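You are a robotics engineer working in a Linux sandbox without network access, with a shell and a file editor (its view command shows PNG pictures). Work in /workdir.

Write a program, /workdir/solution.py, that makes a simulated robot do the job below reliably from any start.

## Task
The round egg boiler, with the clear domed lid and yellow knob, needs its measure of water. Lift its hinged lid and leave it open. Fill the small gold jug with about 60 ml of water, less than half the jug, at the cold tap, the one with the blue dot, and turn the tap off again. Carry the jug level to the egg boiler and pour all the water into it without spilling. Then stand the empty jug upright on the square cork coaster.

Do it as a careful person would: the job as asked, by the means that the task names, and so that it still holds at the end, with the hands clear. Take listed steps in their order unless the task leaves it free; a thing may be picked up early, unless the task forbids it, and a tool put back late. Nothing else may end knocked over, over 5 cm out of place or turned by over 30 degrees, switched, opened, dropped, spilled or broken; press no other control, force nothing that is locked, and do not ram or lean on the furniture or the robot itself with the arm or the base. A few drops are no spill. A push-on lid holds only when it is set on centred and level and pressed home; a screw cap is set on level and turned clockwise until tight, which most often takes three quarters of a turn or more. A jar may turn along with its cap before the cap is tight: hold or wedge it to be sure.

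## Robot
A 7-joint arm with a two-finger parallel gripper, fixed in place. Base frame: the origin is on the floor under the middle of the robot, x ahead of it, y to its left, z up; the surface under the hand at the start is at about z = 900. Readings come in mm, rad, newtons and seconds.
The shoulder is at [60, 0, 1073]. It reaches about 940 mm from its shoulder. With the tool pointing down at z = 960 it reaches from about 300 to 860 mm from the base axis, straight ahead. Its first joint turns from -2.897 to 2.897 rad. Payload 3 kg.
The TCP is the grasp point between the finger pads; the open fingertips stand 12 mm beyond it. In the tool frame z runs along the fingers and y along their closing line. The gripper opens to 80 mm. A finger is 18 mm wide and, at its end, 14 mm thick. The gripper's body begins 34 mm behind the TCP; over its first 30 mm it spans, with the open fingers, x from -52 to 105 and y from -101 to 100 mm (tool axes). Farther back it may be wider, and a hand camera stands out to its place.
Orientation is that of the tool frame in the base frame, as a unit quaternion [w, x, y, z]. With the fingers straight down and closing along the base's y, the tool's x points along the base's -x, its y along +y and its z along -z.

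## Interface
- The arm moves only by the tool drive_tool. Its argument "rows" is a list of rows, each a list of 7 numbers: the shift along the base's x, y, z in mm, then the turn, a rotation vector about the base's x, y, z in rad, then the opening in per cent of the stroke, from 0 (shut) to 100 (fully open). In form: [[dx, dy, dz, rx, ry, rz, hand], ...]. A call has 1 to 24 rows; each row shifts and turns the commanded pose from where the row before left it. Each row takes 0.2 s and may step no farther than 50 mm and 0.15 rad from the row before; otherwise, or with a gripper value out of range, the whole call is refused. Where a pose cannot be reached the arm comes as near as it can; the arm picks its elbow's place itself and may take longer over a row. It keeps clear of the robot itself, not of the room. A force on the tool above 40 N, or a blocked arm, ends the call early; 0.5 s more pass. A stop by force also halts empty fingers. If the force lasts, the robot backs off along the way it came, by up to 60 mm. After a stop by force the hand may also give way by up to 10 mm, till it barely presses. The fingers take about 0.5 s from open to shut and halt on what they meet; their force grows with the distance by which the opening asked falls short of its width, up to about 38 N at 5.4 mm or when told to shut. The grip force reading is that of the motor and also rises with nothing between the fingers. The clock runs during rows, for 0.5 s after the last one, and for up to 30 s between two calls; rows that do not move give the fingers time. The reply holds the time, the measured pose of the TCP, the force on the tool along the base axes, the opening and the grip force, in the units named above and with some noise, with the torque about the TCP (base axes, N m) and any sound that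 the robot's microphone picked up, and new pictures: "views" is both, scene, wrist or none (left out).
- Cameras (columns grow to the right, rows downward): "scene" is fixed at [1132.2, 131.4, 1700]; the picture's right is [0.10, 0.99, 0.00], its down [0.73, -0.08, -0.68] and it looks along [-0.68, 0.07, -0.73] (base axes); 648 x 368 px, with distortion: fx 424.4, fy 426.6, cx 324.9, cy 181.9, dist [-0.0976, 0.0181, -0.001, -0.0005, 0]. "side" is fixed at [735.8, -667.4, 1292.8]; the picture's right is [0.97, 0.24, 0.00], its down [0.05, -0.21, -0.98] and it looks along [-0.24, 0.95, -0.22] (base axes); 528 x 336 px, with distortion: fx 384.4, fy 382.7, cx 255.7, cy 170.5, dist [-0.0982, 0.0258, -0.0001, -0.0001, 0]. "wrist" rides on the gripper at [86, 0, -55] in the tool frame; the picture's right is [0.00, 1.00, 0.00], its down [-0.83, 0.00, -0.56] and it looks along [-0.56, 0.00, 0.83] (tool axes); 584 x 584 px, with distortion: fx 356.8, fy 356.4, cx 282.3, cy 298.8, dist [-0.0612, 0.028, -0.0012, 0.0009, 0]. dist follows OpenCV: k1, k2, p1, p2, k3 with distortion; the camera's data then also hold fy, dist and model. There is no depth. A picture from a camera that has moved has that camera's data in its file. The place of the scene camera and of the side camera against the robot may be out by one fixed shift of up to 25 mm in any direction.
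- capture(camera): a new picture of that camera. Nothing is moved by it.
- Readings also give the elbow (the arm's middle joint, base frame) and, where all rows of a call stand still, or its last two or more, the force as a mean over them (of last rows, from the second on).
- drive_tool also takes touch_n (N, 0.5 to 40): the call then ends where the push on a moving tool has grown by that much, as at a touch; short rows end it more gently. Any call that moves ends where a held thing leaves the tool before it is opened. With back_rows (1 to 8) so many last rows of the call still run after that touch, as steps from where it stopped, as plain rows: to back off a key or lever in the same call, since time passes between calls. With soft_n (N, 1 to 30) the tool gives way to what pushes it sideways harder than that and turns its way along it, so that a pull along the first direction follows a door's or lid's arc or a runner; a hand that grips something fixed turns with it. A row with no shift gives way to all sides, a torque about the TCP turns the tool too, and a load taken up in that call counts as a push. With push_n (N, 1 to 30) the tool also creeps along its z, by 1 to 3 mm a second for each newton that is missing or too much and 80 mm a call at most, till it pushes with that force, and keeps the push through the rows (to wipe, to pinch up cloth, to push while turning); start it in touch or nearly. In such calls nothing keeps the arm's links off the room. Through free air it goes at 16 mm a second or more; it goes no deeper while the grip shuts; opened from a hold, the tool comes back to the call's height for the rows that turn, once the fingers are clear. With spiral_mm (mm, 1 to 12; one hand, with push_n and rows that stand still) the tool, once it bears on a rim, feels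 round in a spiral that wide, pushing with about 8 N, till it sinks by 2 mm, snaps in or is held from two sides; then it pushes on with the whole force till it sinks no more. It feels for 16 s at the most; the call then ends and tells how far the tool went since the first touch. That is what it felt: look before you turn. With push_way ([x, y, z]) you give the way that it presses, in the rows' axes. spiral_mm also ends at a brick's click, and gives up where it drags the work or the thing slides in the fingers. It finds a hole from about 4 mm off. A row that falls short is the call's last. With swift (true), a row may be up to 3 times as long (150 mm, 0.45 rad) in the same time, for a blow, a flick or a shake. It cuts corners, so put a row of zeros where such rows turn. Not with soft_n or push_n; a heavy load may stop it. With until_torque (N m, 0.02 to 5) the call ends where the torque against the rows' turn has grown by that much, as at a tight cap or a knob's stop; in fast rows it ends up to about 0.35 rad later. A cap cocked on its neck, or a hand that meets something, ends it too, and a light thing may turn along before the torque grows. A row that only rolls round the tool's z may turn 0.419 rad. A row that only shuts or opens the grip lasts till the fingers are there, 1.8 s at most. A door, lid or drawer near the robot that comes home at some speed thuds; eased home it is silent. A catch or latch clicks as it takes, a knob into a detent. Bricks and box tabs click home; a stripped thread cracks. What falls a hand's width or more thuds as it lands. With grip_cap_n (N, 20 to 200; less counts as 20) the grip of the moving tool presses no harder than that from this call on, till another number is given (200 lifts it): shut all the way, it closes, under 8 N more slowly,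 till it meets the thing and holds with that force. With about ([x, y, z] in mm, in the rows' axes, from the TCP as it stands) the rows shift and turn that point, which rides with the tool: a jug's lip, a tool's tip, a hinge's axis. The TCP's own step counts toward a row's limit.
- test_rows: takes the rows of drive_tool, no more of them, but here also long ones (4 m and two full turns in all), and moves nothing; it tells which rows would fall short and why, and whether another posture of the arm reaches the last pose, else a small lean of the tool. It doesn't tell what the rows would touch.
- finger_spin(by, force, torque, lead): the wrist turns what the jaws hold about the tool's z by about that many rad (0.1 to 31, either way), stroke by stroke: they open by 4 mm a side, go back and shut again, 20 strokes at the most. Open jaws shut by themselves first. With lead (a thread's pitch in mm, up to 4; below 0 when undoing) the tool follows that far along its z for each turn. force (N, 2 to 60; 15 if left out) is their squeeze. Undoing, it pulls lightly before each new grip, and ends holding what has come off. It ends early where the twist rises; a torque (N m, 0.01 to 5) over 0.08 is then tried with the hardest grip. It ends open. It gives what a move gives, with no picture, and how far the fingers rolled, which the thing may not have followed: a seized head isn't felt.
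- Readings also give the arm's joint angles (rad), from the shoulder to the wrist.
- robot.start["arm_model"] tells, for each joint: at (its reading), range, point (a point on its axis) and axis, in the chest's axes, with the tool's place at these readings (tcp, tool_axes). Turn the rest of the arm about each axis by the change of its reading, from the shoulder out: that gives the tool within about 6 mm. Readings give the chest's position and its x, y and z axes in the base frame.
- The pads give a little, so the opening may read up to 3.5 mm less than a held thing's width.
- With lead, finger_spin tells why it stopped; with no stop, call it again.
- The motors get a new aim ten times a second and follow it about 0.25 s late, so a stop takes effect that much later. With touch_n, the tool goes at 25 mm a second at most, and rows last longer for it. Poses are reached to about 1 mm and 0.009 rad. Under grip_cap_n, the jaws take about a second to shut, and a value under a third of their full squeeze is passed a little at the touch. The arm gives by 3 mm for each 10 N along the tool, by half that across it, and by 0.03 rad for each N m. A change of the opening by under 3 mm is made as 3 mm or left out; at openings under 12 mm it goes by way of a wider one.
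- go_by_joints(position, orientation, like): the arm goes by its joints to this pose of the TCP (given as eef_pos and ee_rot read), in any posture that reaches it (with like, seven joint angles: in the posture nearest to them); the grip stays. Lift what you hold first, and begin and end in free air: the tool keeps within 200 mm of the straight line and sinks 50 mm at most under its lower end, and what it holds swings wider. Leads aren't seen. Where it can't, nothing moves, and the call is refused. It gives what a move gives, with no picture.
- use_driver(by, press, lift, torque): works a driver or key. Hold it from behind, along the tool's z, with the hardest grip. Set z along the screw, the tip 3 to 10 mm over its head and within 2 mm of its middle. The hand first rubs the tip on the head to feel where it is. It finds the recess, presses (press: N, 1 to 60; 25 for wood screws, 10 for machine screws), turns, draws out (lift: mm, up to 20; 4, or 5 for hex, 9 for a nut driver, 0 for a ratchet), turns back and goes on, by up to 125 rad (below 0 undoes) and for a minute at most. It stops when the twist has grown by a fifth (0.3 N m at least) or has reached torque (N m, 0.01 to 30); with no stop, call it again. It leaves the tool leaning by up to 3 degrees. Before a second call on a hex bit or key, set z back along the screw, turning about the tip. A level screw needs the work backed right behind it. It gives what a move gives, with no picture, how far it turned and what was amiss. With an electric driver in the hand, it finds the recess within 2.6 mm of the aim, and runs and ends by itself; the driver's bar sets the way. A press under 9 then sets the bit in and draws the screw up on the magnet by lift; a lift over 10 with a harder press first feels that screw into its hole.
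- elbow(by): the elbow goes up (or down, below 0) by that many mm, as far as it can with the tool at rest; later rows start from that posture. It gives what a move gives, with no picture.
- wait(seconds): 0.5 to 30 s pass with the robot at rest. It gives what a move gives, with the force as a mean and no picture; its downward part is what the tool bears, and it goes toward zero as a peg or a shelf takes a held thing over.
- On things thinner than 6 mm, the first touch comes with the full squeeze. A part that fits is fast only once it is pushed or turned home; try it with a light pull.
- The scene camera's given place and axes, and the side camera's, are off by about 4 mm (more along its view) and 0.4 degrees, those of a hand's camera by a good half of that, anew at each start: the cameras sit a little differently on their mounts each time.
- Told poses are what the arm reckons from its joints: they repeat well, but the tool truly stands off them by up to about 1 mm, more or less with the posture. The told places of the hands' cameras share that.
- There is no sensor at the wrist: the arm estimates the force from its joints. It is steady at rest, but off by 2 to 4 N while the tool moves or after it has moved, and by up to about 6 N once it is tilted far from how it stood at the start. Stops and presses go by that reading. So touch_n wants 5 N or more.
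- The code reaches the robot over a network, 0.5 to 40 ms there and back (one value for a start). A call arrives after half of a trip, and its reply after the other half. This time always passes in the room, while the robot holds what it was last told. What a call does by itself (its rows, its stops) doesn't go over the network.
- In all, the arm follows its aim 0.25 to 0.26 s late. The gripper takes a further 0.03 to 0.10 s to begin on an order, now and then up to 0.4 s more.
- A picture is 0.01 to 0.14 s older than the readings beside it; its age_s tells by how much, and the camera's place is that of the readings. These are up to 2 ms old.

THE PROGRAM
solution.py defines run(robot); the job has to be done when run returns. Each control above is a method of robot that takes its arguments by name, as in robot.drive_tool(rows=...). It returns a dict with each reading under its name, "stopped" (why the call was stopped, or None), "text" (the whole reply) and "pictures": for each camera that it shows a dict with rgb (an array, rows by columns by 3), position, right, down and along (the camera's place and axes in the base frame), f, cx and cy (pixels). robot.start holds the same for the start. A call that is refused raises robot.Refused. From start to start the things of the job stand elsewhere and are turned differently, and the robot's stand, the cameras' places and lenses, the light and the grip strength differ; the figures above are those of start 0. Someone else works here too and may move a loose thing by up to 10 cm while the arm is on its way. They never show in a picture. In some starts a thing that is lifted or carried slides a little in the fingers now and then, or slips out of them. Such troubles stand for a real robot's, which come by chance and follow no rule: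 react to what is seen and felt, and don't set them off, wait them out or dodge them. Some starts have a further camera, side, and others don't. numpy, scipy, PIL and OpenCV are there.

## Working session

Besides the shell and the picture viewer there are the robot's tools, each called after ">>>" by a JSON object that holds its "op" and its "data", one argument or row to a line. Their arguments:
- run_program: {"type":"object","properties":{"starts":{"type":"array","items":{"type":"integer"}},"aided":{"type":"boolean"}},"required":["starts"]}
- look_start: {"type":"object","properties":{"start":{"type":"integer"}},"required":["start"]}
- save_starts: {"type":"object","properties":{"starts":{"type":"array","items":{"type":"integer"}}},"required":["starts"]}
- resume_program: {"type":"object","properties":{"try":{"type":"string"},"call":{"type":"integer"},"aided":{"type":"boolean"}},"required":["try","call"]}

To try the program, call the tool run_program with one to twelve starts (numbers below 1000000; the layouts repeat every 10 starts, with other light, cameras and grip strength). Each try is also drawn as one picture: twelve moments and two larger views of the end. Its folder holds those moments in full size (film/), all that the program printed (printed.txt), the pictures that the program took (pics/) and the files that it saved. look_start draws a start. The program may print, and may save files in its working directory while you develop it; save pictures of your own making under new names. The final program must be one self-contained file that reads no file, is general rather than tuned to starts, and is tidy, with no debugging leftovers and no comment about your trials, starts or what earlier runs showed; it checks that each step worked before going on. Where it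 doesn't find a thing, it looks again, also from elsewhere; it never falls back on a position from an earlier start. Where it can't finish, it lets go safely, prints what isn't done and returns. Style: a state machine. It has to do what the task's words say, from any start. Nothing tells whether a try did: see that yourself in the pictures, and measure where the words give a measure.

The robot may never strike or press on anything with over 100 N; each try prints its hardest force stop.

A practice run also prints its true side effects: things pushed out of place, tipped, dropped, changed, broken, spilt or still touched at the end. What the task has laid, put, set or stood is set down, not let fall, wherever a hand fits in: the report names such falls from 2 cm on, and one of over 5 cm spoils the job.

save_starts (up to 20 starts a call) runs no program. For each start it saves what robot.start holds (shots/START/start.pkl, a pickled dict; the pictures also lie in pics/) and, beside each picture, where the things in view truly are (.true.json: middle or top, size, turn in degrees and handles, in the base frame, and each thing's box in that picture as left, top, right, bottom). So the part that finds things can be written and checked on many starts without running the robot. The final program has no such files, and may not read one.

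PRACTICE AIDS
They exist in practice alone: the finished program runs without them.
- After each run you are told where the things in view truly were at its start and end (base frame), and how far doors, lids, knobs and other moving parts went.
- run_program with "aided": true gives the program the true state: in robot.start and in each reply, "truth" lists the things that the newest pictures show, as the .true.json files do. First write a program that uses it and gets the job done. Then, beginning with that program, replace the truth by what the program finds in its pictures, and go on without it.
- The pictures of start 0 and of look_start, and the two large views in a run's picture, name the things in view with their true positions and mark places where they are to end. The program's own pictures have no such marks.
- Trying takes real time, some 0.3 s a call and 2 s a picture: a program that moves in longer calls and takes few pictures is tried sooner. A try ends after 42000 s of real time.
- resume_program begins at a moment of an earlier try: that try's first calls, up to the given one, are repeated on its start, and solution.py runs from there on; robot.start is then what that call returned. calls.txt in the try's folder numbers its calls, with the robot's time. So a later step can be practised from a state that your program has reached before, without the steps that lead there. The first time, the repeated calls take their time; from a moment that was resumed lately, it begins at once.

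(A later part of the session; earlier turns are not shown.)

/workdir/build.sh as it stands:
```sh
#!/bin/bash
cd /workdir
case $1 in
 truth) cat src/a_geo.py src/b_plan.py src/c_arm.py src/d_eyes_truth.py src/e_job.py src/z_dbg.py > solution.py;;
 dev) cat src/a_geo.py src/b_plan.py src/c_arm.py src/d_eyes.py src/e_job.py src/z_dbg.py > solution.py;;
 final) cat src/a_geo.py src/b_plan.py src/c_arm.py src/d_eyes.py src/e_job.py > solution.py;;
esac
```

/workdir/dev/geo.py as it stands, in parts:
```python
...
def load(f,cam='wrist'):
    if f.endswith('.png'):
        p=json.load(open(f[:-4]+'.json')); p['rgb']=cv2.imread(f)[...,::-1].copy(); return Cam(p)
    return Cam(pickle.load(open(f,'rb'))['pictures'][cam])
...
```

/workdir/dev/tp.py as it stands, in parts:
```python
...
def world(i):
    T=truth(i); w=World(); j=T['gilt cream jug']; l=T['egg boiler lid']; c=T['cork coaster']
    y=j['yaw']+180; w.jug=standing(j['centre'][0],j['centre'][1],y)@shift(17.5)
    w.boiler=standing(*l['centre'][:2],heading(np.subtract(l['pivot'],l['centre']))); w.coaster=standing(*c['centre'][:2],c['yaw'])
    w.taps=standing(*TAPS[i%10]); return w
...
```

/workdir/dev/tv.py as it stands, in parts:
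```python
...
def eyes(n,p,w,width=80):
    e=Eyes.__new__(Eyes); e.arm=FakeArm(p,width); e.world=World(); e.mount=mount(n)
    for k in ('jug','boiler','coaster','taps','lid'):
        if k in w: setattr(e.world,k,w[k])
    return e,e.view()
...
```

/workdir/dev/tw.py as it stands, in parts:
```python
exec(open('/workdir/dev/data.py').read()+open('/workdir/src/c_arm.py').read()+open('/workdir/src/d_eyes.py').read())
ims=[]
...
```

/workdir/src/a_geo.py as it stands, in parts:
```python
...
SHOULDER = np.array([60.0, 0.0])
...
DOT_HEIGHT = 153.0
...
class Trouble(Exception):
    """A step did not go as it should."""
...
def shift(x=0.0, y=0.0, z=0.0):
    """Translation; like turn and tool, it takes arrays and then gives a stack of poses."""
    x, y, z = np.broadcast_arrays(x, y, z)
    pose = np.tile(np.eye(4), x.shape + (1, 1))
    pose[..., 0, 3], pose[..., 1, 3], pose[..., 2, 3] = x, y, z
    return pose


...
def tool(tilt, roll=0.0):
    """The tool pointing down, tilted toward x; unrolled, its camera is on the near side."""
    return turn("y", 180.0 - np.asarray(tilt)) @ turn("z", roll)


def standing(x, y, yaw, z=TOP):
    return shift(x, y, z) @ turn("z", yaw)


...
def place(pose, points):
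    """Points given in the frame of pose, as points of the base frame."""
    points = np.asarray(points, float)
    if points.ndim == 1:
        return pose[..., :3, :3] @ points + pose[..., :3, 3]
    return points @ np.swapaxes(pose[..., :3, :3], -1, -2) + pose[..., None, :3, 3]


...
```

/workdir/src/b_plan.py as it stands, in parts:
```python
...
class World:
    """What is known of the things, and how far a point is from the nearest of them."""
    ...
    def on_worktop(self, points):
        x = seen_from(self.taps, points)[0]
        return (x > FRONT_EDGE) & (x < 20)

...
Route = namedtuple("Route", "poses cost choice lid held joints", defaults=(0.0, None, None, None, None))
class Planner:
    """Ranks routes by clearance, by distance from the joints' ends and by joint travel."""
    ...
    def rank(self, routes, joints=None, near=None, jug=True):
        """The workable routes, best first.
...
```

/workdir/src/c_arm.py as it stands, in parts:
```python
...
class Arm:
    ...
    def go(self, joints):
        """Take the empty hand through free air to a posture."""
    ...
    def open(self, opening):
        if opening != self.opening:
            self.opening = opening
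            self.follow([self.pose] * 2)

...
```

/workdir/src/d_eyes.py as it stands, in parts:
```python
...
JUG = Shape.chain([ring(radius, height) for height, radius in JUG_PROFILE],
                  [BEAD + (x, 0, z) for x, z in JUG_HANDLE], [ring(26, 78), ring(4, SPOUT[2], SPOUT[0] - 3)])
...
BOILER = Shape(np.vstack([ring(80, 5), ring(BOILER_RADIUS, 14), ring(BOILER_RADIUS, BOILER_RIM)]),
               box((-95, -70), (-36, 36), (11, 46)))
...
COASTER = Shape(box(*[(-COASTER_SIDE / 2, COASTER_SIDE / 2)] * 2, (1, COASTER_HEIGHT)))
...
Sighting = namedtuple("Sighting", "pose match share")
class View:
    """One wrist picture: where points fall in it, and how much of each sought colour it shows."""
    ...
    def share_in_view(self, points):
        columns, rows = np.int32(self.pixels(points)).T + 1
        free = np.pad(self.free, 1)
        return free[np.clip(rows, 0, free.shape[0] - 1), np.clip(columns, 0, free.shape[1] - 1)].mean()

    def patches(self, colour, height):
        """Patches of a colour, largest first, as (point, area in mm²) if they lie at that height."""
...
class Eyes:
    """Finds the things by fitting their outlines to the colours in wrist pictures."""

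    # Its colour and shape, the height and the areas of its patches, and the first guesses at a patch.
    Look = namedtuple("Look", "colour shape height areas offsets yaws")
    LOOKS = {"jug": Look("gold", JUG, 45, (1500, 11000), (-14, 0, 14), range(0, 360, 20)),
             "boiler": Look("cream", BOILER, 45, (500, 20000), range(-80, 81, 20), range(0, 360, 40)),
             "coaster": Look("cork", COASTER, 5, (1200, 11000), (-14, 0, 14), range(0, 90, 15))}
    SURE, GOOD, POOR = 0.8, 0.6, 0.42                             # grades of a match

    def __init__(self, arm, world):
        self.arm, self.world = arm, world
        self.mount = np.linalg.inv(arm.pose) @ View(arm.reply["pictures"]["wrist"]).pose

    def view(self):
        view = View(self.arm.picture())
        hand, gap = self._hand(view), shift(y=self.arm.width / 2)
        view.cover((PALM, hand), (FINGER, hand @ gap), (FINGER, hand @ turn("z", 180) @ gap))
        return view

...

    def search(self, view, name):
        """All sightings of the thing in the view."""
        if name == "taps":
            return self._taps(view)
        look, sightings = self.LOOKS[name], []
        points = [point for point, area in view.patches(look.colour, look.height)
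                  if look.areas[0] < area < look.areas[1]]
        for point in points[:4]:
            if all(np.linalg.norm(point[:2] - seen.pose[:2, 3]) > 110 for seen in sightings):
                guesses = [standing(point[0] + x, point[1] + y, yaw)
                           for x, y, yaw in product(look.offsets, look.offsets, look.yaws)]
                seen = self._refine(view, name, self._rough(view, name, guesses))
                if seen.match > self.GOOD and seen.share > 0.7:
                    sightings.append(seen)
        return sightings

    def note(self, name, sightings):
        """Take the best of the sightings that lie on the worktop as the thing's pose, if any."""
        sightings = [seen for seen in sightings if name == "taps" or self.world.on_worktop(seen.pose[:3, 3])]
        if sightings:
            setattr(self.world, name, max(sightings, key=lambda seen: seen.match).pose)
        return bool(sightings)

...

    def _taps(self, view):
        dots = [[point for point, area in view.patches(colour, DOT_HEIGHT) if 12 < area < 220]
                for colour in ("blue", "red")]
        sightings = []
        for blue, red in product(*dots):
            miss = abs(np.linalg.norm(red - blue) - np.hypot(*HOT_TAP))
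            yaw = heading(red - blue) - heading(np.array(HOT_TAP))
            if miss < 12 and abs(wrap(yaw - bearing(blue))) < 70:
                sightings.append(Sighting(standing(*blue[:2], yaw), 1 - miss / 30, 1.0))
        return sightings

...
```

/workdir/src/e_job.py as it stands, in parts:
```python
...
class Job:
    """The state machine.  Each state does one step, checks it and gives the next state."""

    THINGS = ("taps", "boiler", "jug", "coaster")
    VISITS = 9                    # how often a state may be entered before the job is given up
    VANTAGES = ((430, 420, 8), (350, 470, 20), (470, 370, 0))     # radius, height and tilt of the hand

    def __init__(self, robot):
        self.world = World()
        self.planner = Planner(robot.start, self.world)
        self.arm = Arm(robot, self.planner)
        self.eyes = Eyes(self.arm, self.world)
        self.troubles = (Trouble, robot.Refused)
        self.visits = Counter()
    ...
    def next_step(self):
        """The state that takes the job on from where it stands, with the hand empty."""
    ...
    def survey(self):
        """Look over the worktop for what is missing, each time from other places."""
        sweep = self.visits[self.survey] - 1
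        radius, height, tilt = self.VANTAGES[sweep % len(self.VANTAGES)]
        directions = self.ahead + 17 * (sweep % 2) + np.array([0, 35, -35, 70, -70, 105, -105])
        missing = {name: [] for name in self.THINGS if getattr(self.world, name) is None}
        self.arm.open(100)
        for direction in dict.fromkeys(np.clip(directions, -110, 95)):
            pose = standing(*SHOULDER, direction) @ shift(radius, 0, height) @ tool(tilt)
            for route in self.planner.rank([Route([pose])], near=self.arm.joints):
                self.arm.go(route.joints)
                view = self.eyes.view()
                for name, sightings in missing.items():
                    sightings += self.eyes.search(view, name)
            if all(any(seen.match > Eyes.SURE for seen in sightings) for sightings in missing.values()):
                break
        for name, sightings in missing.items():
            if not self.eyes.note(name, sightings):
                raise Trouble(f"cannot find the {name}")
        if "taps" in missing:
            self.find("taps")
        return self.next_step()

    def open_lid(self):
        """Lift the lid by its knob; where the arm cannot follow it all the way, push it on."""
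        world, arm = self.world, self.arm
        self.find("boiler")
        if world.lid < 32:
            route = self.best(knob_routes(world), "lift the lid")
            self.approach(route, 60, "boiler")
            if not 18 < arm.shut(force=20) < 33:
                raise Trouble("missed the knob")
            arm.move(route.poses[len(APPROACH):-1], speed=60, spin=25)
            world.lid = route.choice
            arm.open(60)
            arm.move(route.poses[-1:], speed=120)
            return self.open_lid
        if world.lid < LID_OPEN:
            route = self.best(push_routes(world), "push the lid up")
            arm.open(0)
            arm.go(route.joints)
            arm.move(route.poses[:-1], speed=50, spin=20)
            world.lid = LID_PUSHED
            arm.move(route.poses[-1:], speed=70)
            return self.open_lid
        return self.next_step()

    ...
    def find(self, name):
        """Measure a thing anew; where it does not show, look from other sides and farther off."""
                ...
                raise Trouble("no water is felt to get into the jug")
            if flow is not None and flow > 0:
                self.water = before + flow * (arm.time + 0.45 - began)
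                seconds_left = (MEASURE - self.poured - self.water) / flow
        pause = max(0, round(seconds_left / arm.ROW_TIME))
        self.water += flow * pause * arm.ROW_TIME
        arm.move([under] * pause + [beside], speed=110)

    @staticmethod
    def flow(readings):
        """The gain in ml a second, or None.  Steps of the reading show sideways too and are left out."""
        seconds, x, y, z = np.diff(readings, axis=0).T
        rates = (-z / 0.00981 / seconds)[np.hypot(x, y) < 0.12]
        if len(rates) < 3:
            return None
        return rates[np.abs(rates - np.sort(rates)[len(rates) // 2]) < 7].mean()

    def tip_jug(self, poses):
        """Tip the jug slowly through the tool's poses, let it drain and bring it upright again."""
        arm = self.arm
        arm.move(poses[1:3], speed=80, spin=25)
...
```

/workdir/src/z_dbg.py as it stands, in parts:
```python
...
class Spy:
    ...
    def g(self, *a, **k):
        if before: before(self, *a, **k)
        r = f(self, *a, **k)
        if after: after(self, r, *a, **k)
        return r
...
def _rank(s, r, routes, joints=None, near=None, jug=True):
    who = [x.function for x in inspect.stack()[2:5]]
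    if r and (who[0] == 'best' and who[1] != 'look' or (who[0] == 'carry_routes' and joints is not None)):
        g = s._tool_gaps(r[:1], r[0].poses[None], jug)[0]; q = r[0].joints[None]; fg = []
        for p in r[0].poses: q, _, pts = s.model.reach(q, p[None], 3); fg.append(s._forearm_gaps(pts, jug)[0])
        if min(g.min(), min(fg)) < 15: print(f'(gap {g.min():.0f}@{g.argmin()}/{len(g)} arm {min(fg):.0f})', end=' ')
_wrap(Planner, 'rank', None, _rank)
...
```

View /workdir/dev/m.png

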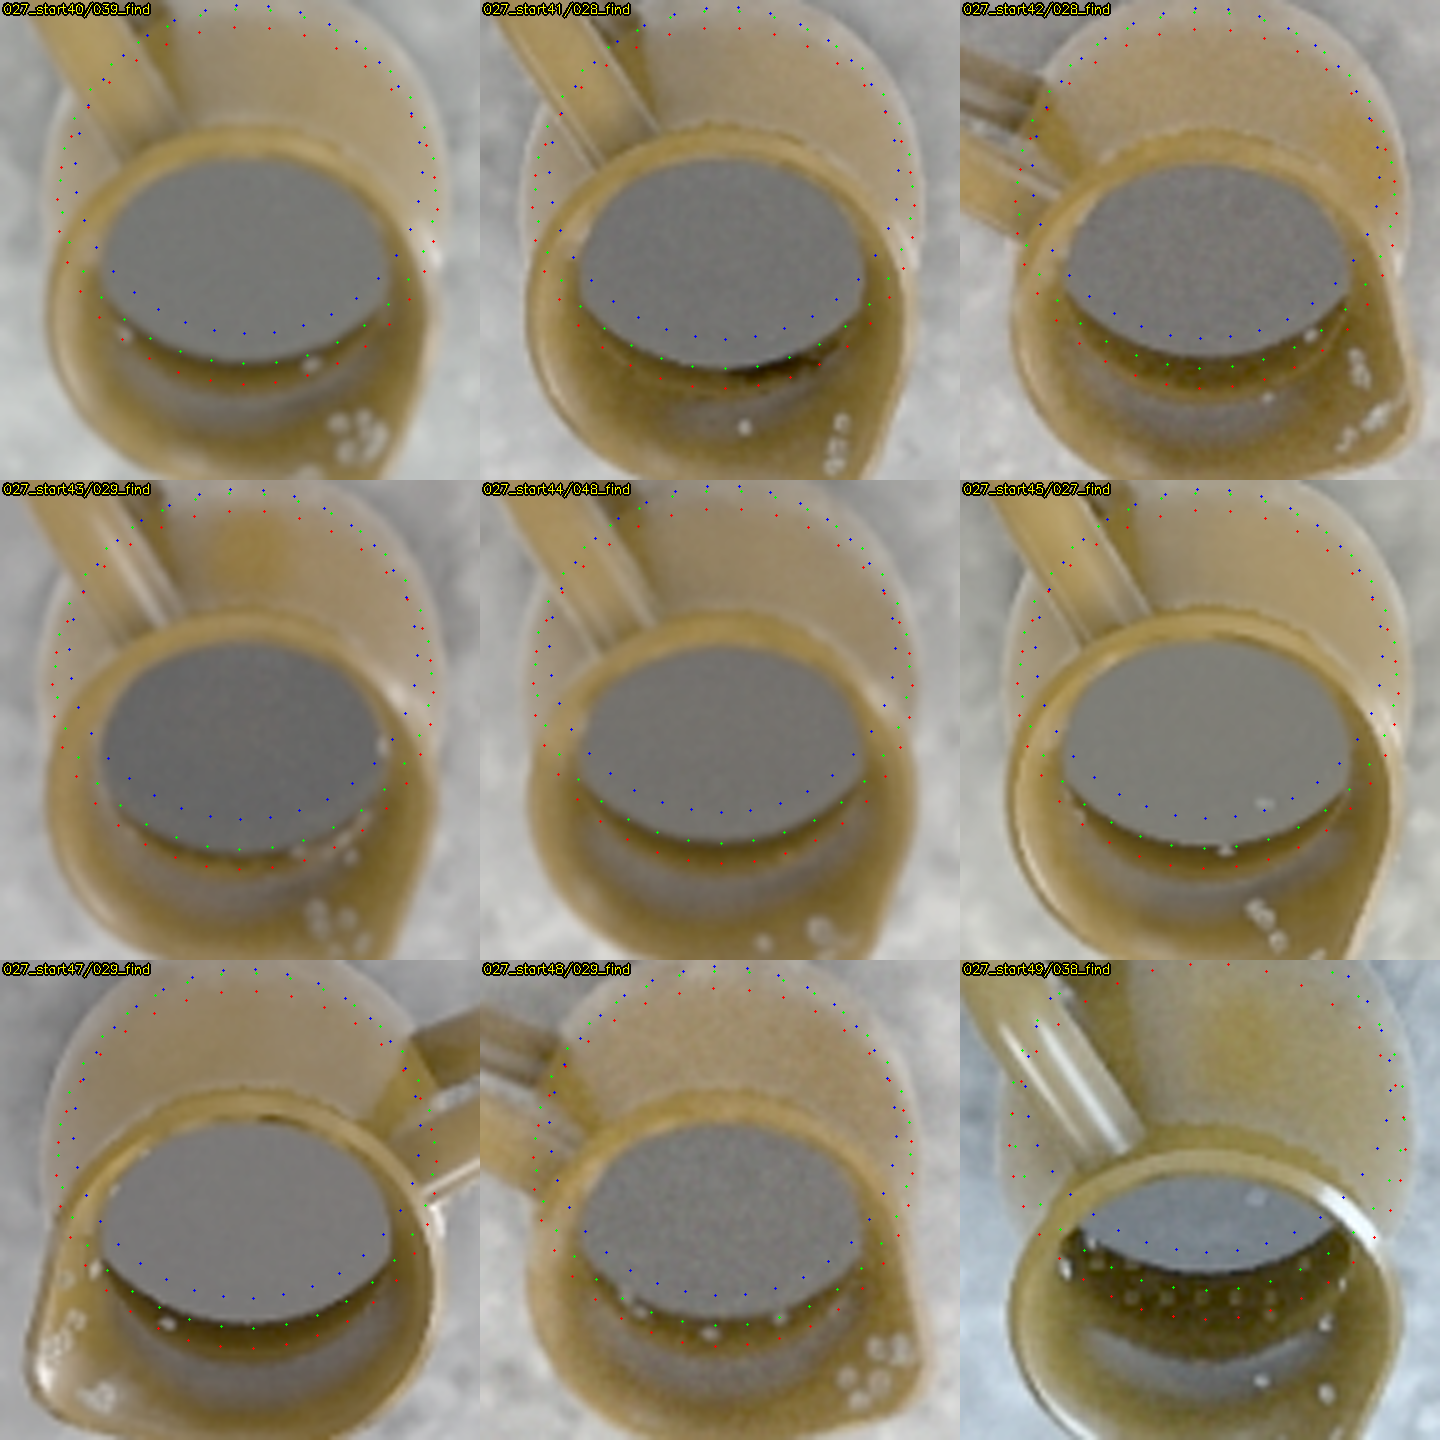

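```bash
cd /workdir && python3 - <<'EOF'
import re
p='src/d_eyes.py'; s=open(p).read()
s=s.replace('''    def search(self, view, name):
        """All sightings of the thing in the view."""
        if name == "taps":
            return self._taps(view)
''','''    def search(self, view, name, earlier=()):
        """All sightings of the thing in the view; of the taps' two dots, one may be in an earlier view."""
        if name == "taps":
            return self._taps([view, *earlier])
''')
s=s.replace('''        sightings = [seen for seen in sightings if name == "taps" or self.world.on_worktop(seen.pose[:3, 3])]
''','''        if name != "taps" and self.world.taps is not None:
            sightings = [seen for seen in sightings if self.world.on_worktop(seen.pose[:3, 3])]
''')
s=s.replace('''    def _taps(self, view):
        dots = [[point for point, area in view.patches(colour, DOT_HEIGHT) if 12 < area < 220]
                for colour in ("blue", "red")]
''','''    @staticmethod
    def _taps(views):
        dots = [[point for view in views for point, area in view.patches(colour, DOT_HEIGHT) if 10 < area < 220]
                for colour in ("blue", "red")]
''')
s=s.replace("Sighting(standing(*blue[:2], yaw), 1 - miss / 30, 1.0)","Sighting(standing(*blue[:2], yaw), 1 - miss / 60, 1.0)")
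s=s.replace("SURE, GOOD, POOR = 0.8, 0.6, 0.42 ","SURE, GOOD, POOR = 0.77, 0.6, 0.42")
open(p,'w').write(s)
p='src/e_job.py'; s=open(p).read()
a=s.index('        sweep = self.visits[self.survey] - 1'); b=s.index('    def open_lid')
s=s[:a]+'''        sweep = self.visits[self.survey] - 1
        radius, height, tilt = self.VANTAGES[sweep % len(self.VANTAGES)]
        directions = self.ahead + 12 * (sweep // len(self.VANTAGES)) + np.array([0, 35, -35, 70, -70, 105, -105])
        missing = {name: [] for name in self.THINGS if getattr(self.world, name) is None}
        views = []
        self.arm.open(100)
        for direction in dict.fromkeys(np.clip(directions, -110, 95)):
            pose = standing(*SHOULDER, direction) @ shift(radius, 0, height) @ tool(tilt)
            for route in self.planner.rank([Route([pose])], near=self.arm.joints):
                self.arm.go(route.joints)
                views.append(self.eyes.view())
                for name, sightings in missing.items():
                    sightings += [seen for seen in self.eyes.search(views[-1], name, views[:-1])
                                  if seen.match > Eyes.SURE]
            if all(missing.values()):
                break
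        unseen = [name for name, sightings in missing.items() if not self.eyes.note(name, sightings)]
        if "taps" in missing and "taps" not in unseen:
            self.find("taps")
        if unseen:
            raise Trouble(f"cannot find the {', '.join(unseen)}")
        return self.next_step()

'''+s[b:]
s=s.replace("VANTAGES = ((430, 420, 8), (350, 470, 20), (470, 370, 0))     # radius","VANTAGES = ((430, 420, 8), (390, 420, -8), (530, 420, 16))    # radius")
s=s.replace('''        rates = (-z / 0.00981 / seconds)[np.hypot(x, y) < 0.12]
''','''        sideways = np.hypot(x, y)
        rates = (-z / 0.00981 / seconds)[sideways < 0.03 + 2 * np.median(sideways)] if len(z) else []
''')
open(p,'w').write(s)
EOF
cat > dev/tc.py <<'EOF'
exec(open('/workdir/dev/data.py').read()+open('/workdir/src/c_arm.py').read()+open('/workdir/src/d_eyes.py').read())
class A: pass
s0=pickle.load(open('/workdir/shots/0/start.pkl','rb')); w_,x,y,z=s0['ee_rot']; hand=shift(*s0['eef_pos']); hand[:3,:3]=Rotation.from_quat([x,y,z,w_]).as_matrix(); pic=s0['pictures']['wrist']; MOUNT=np.linalg.inv(hand)@View(pic).pose
pl=Planner(s0,World())
for van in ((430,420,8),(390,420,-8),(380,430,-4),(530,420,16)):
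    r,h,t=van; views=[]; ok=[]
    for d in (0,35,-35,70,-70,95,-105):
        pose=standing(*SHOULDER,d)@shift(r,0,h)@tool(t); ok.append(len(pl.rank([Route([pose])])))
        c=pose@MOUNT; p=dict(pic,position=c[:3,3],right=c[:3,0],down=c[:3,1],along=c[:3,2])
        e=Eyes.__new__(Eyes); e.arm=A(); e.arm.width=80; e.arm.picture=lambda: p; e.mount=MOUNT; views.append(e.view())
    print(van,ok)
    for n,pts in (('coaster',COASTER.points),('jug',JUG.points),('boiler',BOILER.points),('dot',np.array([(0,0,153.)]))):
        print('  ',n.ljust(8),' '.join('%d:%.1f'%(rr,np.mean([max(v.share_in_view(place(standing(*SHOULDER,b)@shift(rr),pts)) for v in views)>.85 for b in range(0,35,3)])) for rr in range(260,1061,50)))
EOF
python3 dev/tc.py
```

```text
(430, 420, 8) [1, 1, 1, 1, 1, 1, 1]
   coaster  260:0.0 310:0.0 360:0.0 410:0.7 460:1.0 510:1.0 560:1.0 610:1.0 660:1.0 710:1.0 760:1.0 810:1.0 860:1.0 910:1.0 960:1.0 1010:1.0 1060:0.8
   jug      260:0.0 310:0.0 360:0.0 410:0.4 460:1.0 510:1.0 560:1.0 610:1.0 660:1.0 710:1.0 760:1.0 810:1.0 860:1.0 910:1.0 960:1.0 1010:0.9 1060:0.8
   boiler   260:0.0 310:0.0 360:0.0 410:0.0 460:1.0 510:1.0 560:1.0 610:1.0 660:1.0 710:1.0 760:1.0 810:1.0 860:1.0 910:1.0 960:1.0 1010:0.9 1060:0.8
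   dot      260:0.0 310:0.0 360:0.9 410:1.0 460:1.0 510:1.0 560:1.0 610:1.0 660:1.0 710:1.0 760:1.0 810:1.0 860:0.8 910:0.8 960:0.8 1010:0.8 1060:0.8
(390, 420, -8) [1, 1, 1, 1, 1, 1, 1]
   coaster  260:1.0 310:1.0 360:1.0 410:1.0 460:1.0 510:1.0 560:1.0 610:1.0 660:1.0 710:1.0 760:0.8 810:0.8 860:0.8 910:0.8 960:0.8 1010:0.8 1060:0.8
   jug      260:0.0 310:1.0 360:1.0 410:1.0 460:1.0 510:1.0 560:1.0 610:1.0 660:1.0 710:1.0 760:0.9 810:0.8 860:0.8 910:0.8 960:0.9 1010:0.9 1060:0.5
   boiler   260:0.0 310:1.0 360:1.0 410:1.0 460:1.0 510:1.0 560:1.0 610:1.0 660:1.0 710:0.9 760:0.8 810:0.6 860:0.6 910:0.6 960:0.7 1010:0.7 1060:0.5
   dot      260:1.0 310:1.0 360:1.0 410:1.0 460:1.0 510:1.0 560:1.0 610:1.0 660:0.8 710:0.8 760:0.8 810:0.8 860:0.9 910:0.5 960:0.0 1010:0.0 1060:0.0
(380, 430, -4) [1, 1, 1, 1, 1, 1, 1]
   coaster  260:0.5 310:1.0 360:1.0 410:1.0 460:1.0 510:1.0 560:1.0 610:1.0 660:1.0 710:1.0 760:1.0 810:0.8 860:0.8 910:0.8 960:0.8 1010:0.8 1060:0.8
   jug      260:0.0 310:1.0 360:1.0 410:1.0 460:1.0 510:1.0 560:1.0 610:1.0 660:1.0 710:1.0 760:0.9 810:0.9 860:0.8 910:0.8 960:0.8 1010:0.9 1060:0.9
   boiler   260:0.0 310:1.0 360:1.0 410:1.0 460:1.0 510:1.0 560:1.0 610:1.0 660:1.0 710:1.0 760:0.9 810:0.8 860:0.7 910:0.7 960:0.7 1010:0.8 1060:0.8
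   dot      260:1.0 310:1.0 360:1.0 410:1.0 460:1.0 510:1.0 560:1.0 610:1.0 660:0.9 710:0.8 760:0.8 810:0.8 860:0.8 910:0.9 960:0.9 1010:0.7 1060:0.0
(530, 420, 16) [1, 1, 1, 1, 1, 1, 1]
   coaster  260:0.0 310:0.0 360:0.0 410:0.0 460:0.0 510:0.0 560:0.4 610:1.0 660:1.0 710:1.0 760:1.0 810:1.0 860:1.0 910:1.0 960:1.0 1010:1.0 1060:1.0
   jug      260:0.0 310:0.0 360:0.0 410:0.0 460:0.0 510:0.0 560:0.3 610:1.0 660:1.0 710:1.0 760:1.0 810:1.0 860:1.0 910:1.0 960:1.0 1010:1.0 1060:1.0
   boiler   260:0.0 310:0.0 360:0.0 410:0.0 460:0.0 510:0.0 560:0.0 610:1.0 660:1.0 710:1.0 760:1.0 810:1.0 860:1.0 910:1.0 960:1.0 1010:1.0 1060:1.0
   dot      260:0.0 310:0.0 360:0.0 410:0.0 460:0.0 510:1.0 560:1.0 610:1.0 660:1.0 710:1.0 760:1.0 810:1.0 860:1.0 910:1.0 960:1.0 1010:1.0 1060:1.0
```

```bash
cd /workdir && sed -i 's/(390, 420, -8), (530, 420, 16))  /(380, 430, -4), (530, 420, 16))  /' src/e_job.py && grep -n VANTAGES src/e_job.py && python3 - <<'EOF'
p='/workdir/src/z_dbg.py'; s=open(p).read()
s=s.replace("if min(g.min(), min(fg)) < 15:","if min(g[:-1].min() if len(g) == 13 else g.min(), min(fg)) < 12:")
open(p,'w').write(s)
EOF
./build.sh dev && python3 -c "
import solution,numpy as np,glob
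for f in sorted(glob.glob('runs/02[07]_*/loads*.npy')):
    L=np.load(f); print(f[5:16],[None if solution.Job.flow(L[:k]) is None else round(float(solution.Job.flow(L[:k])),1) for k in range(1,len(L)+1)])
"
```

```text
8:    VANTAGES = ((430, 420, 8), (380, 430, -4), (530, 420, 16))    # radius, height and tilt of the hand
54:        radius, height, tilt = self.VANTAGES[sweep % len(self.VANTAGES)]
55:        directions = self.ahead + 12 * (sweep // len(self.VANTAGES)) + np.array([0, 35, -35, 70, -70, 105, -105])
027_start40 [None, None, None, 3.1, 4.1, 6.5, 6.5, 6.8, 6.7]
027_start41 [None, None, None, 3.7, 3.8, 3.7, 3.6, 4.1, 4.4, 4.4, 4.6]
027_start42 [None, None, None, None, 4.9, 5.2, 5.2, 4.6, 4.7, 4.6]
027_start43 [None, None, None, 4.0, 4.0, 4.2, 3.9, 3.7, 3.7, 3.8, 3.9, 4.2, 4.4]
027_start44 [None, None, None, 5.9, 6.2, 6.0, 6.0, 5.9, 5.8]
027_start45 [None, None, None, 4.1, 4.3, 4.9, 4.5, 5.1, 5.2, 5.4]
027_start46 [None, None, None, 7.8, 8.2, 8.0]
027_start47 [None, None, None, None, 6.1, 6.2, 6.0, 6.2, 6.0]
027_start48 [None, None, None, 6.5, 5.9, 5.7, 5.6, 6.0]
027_start49 [None, None, None, 8.5, 8.2, 8.0]
```

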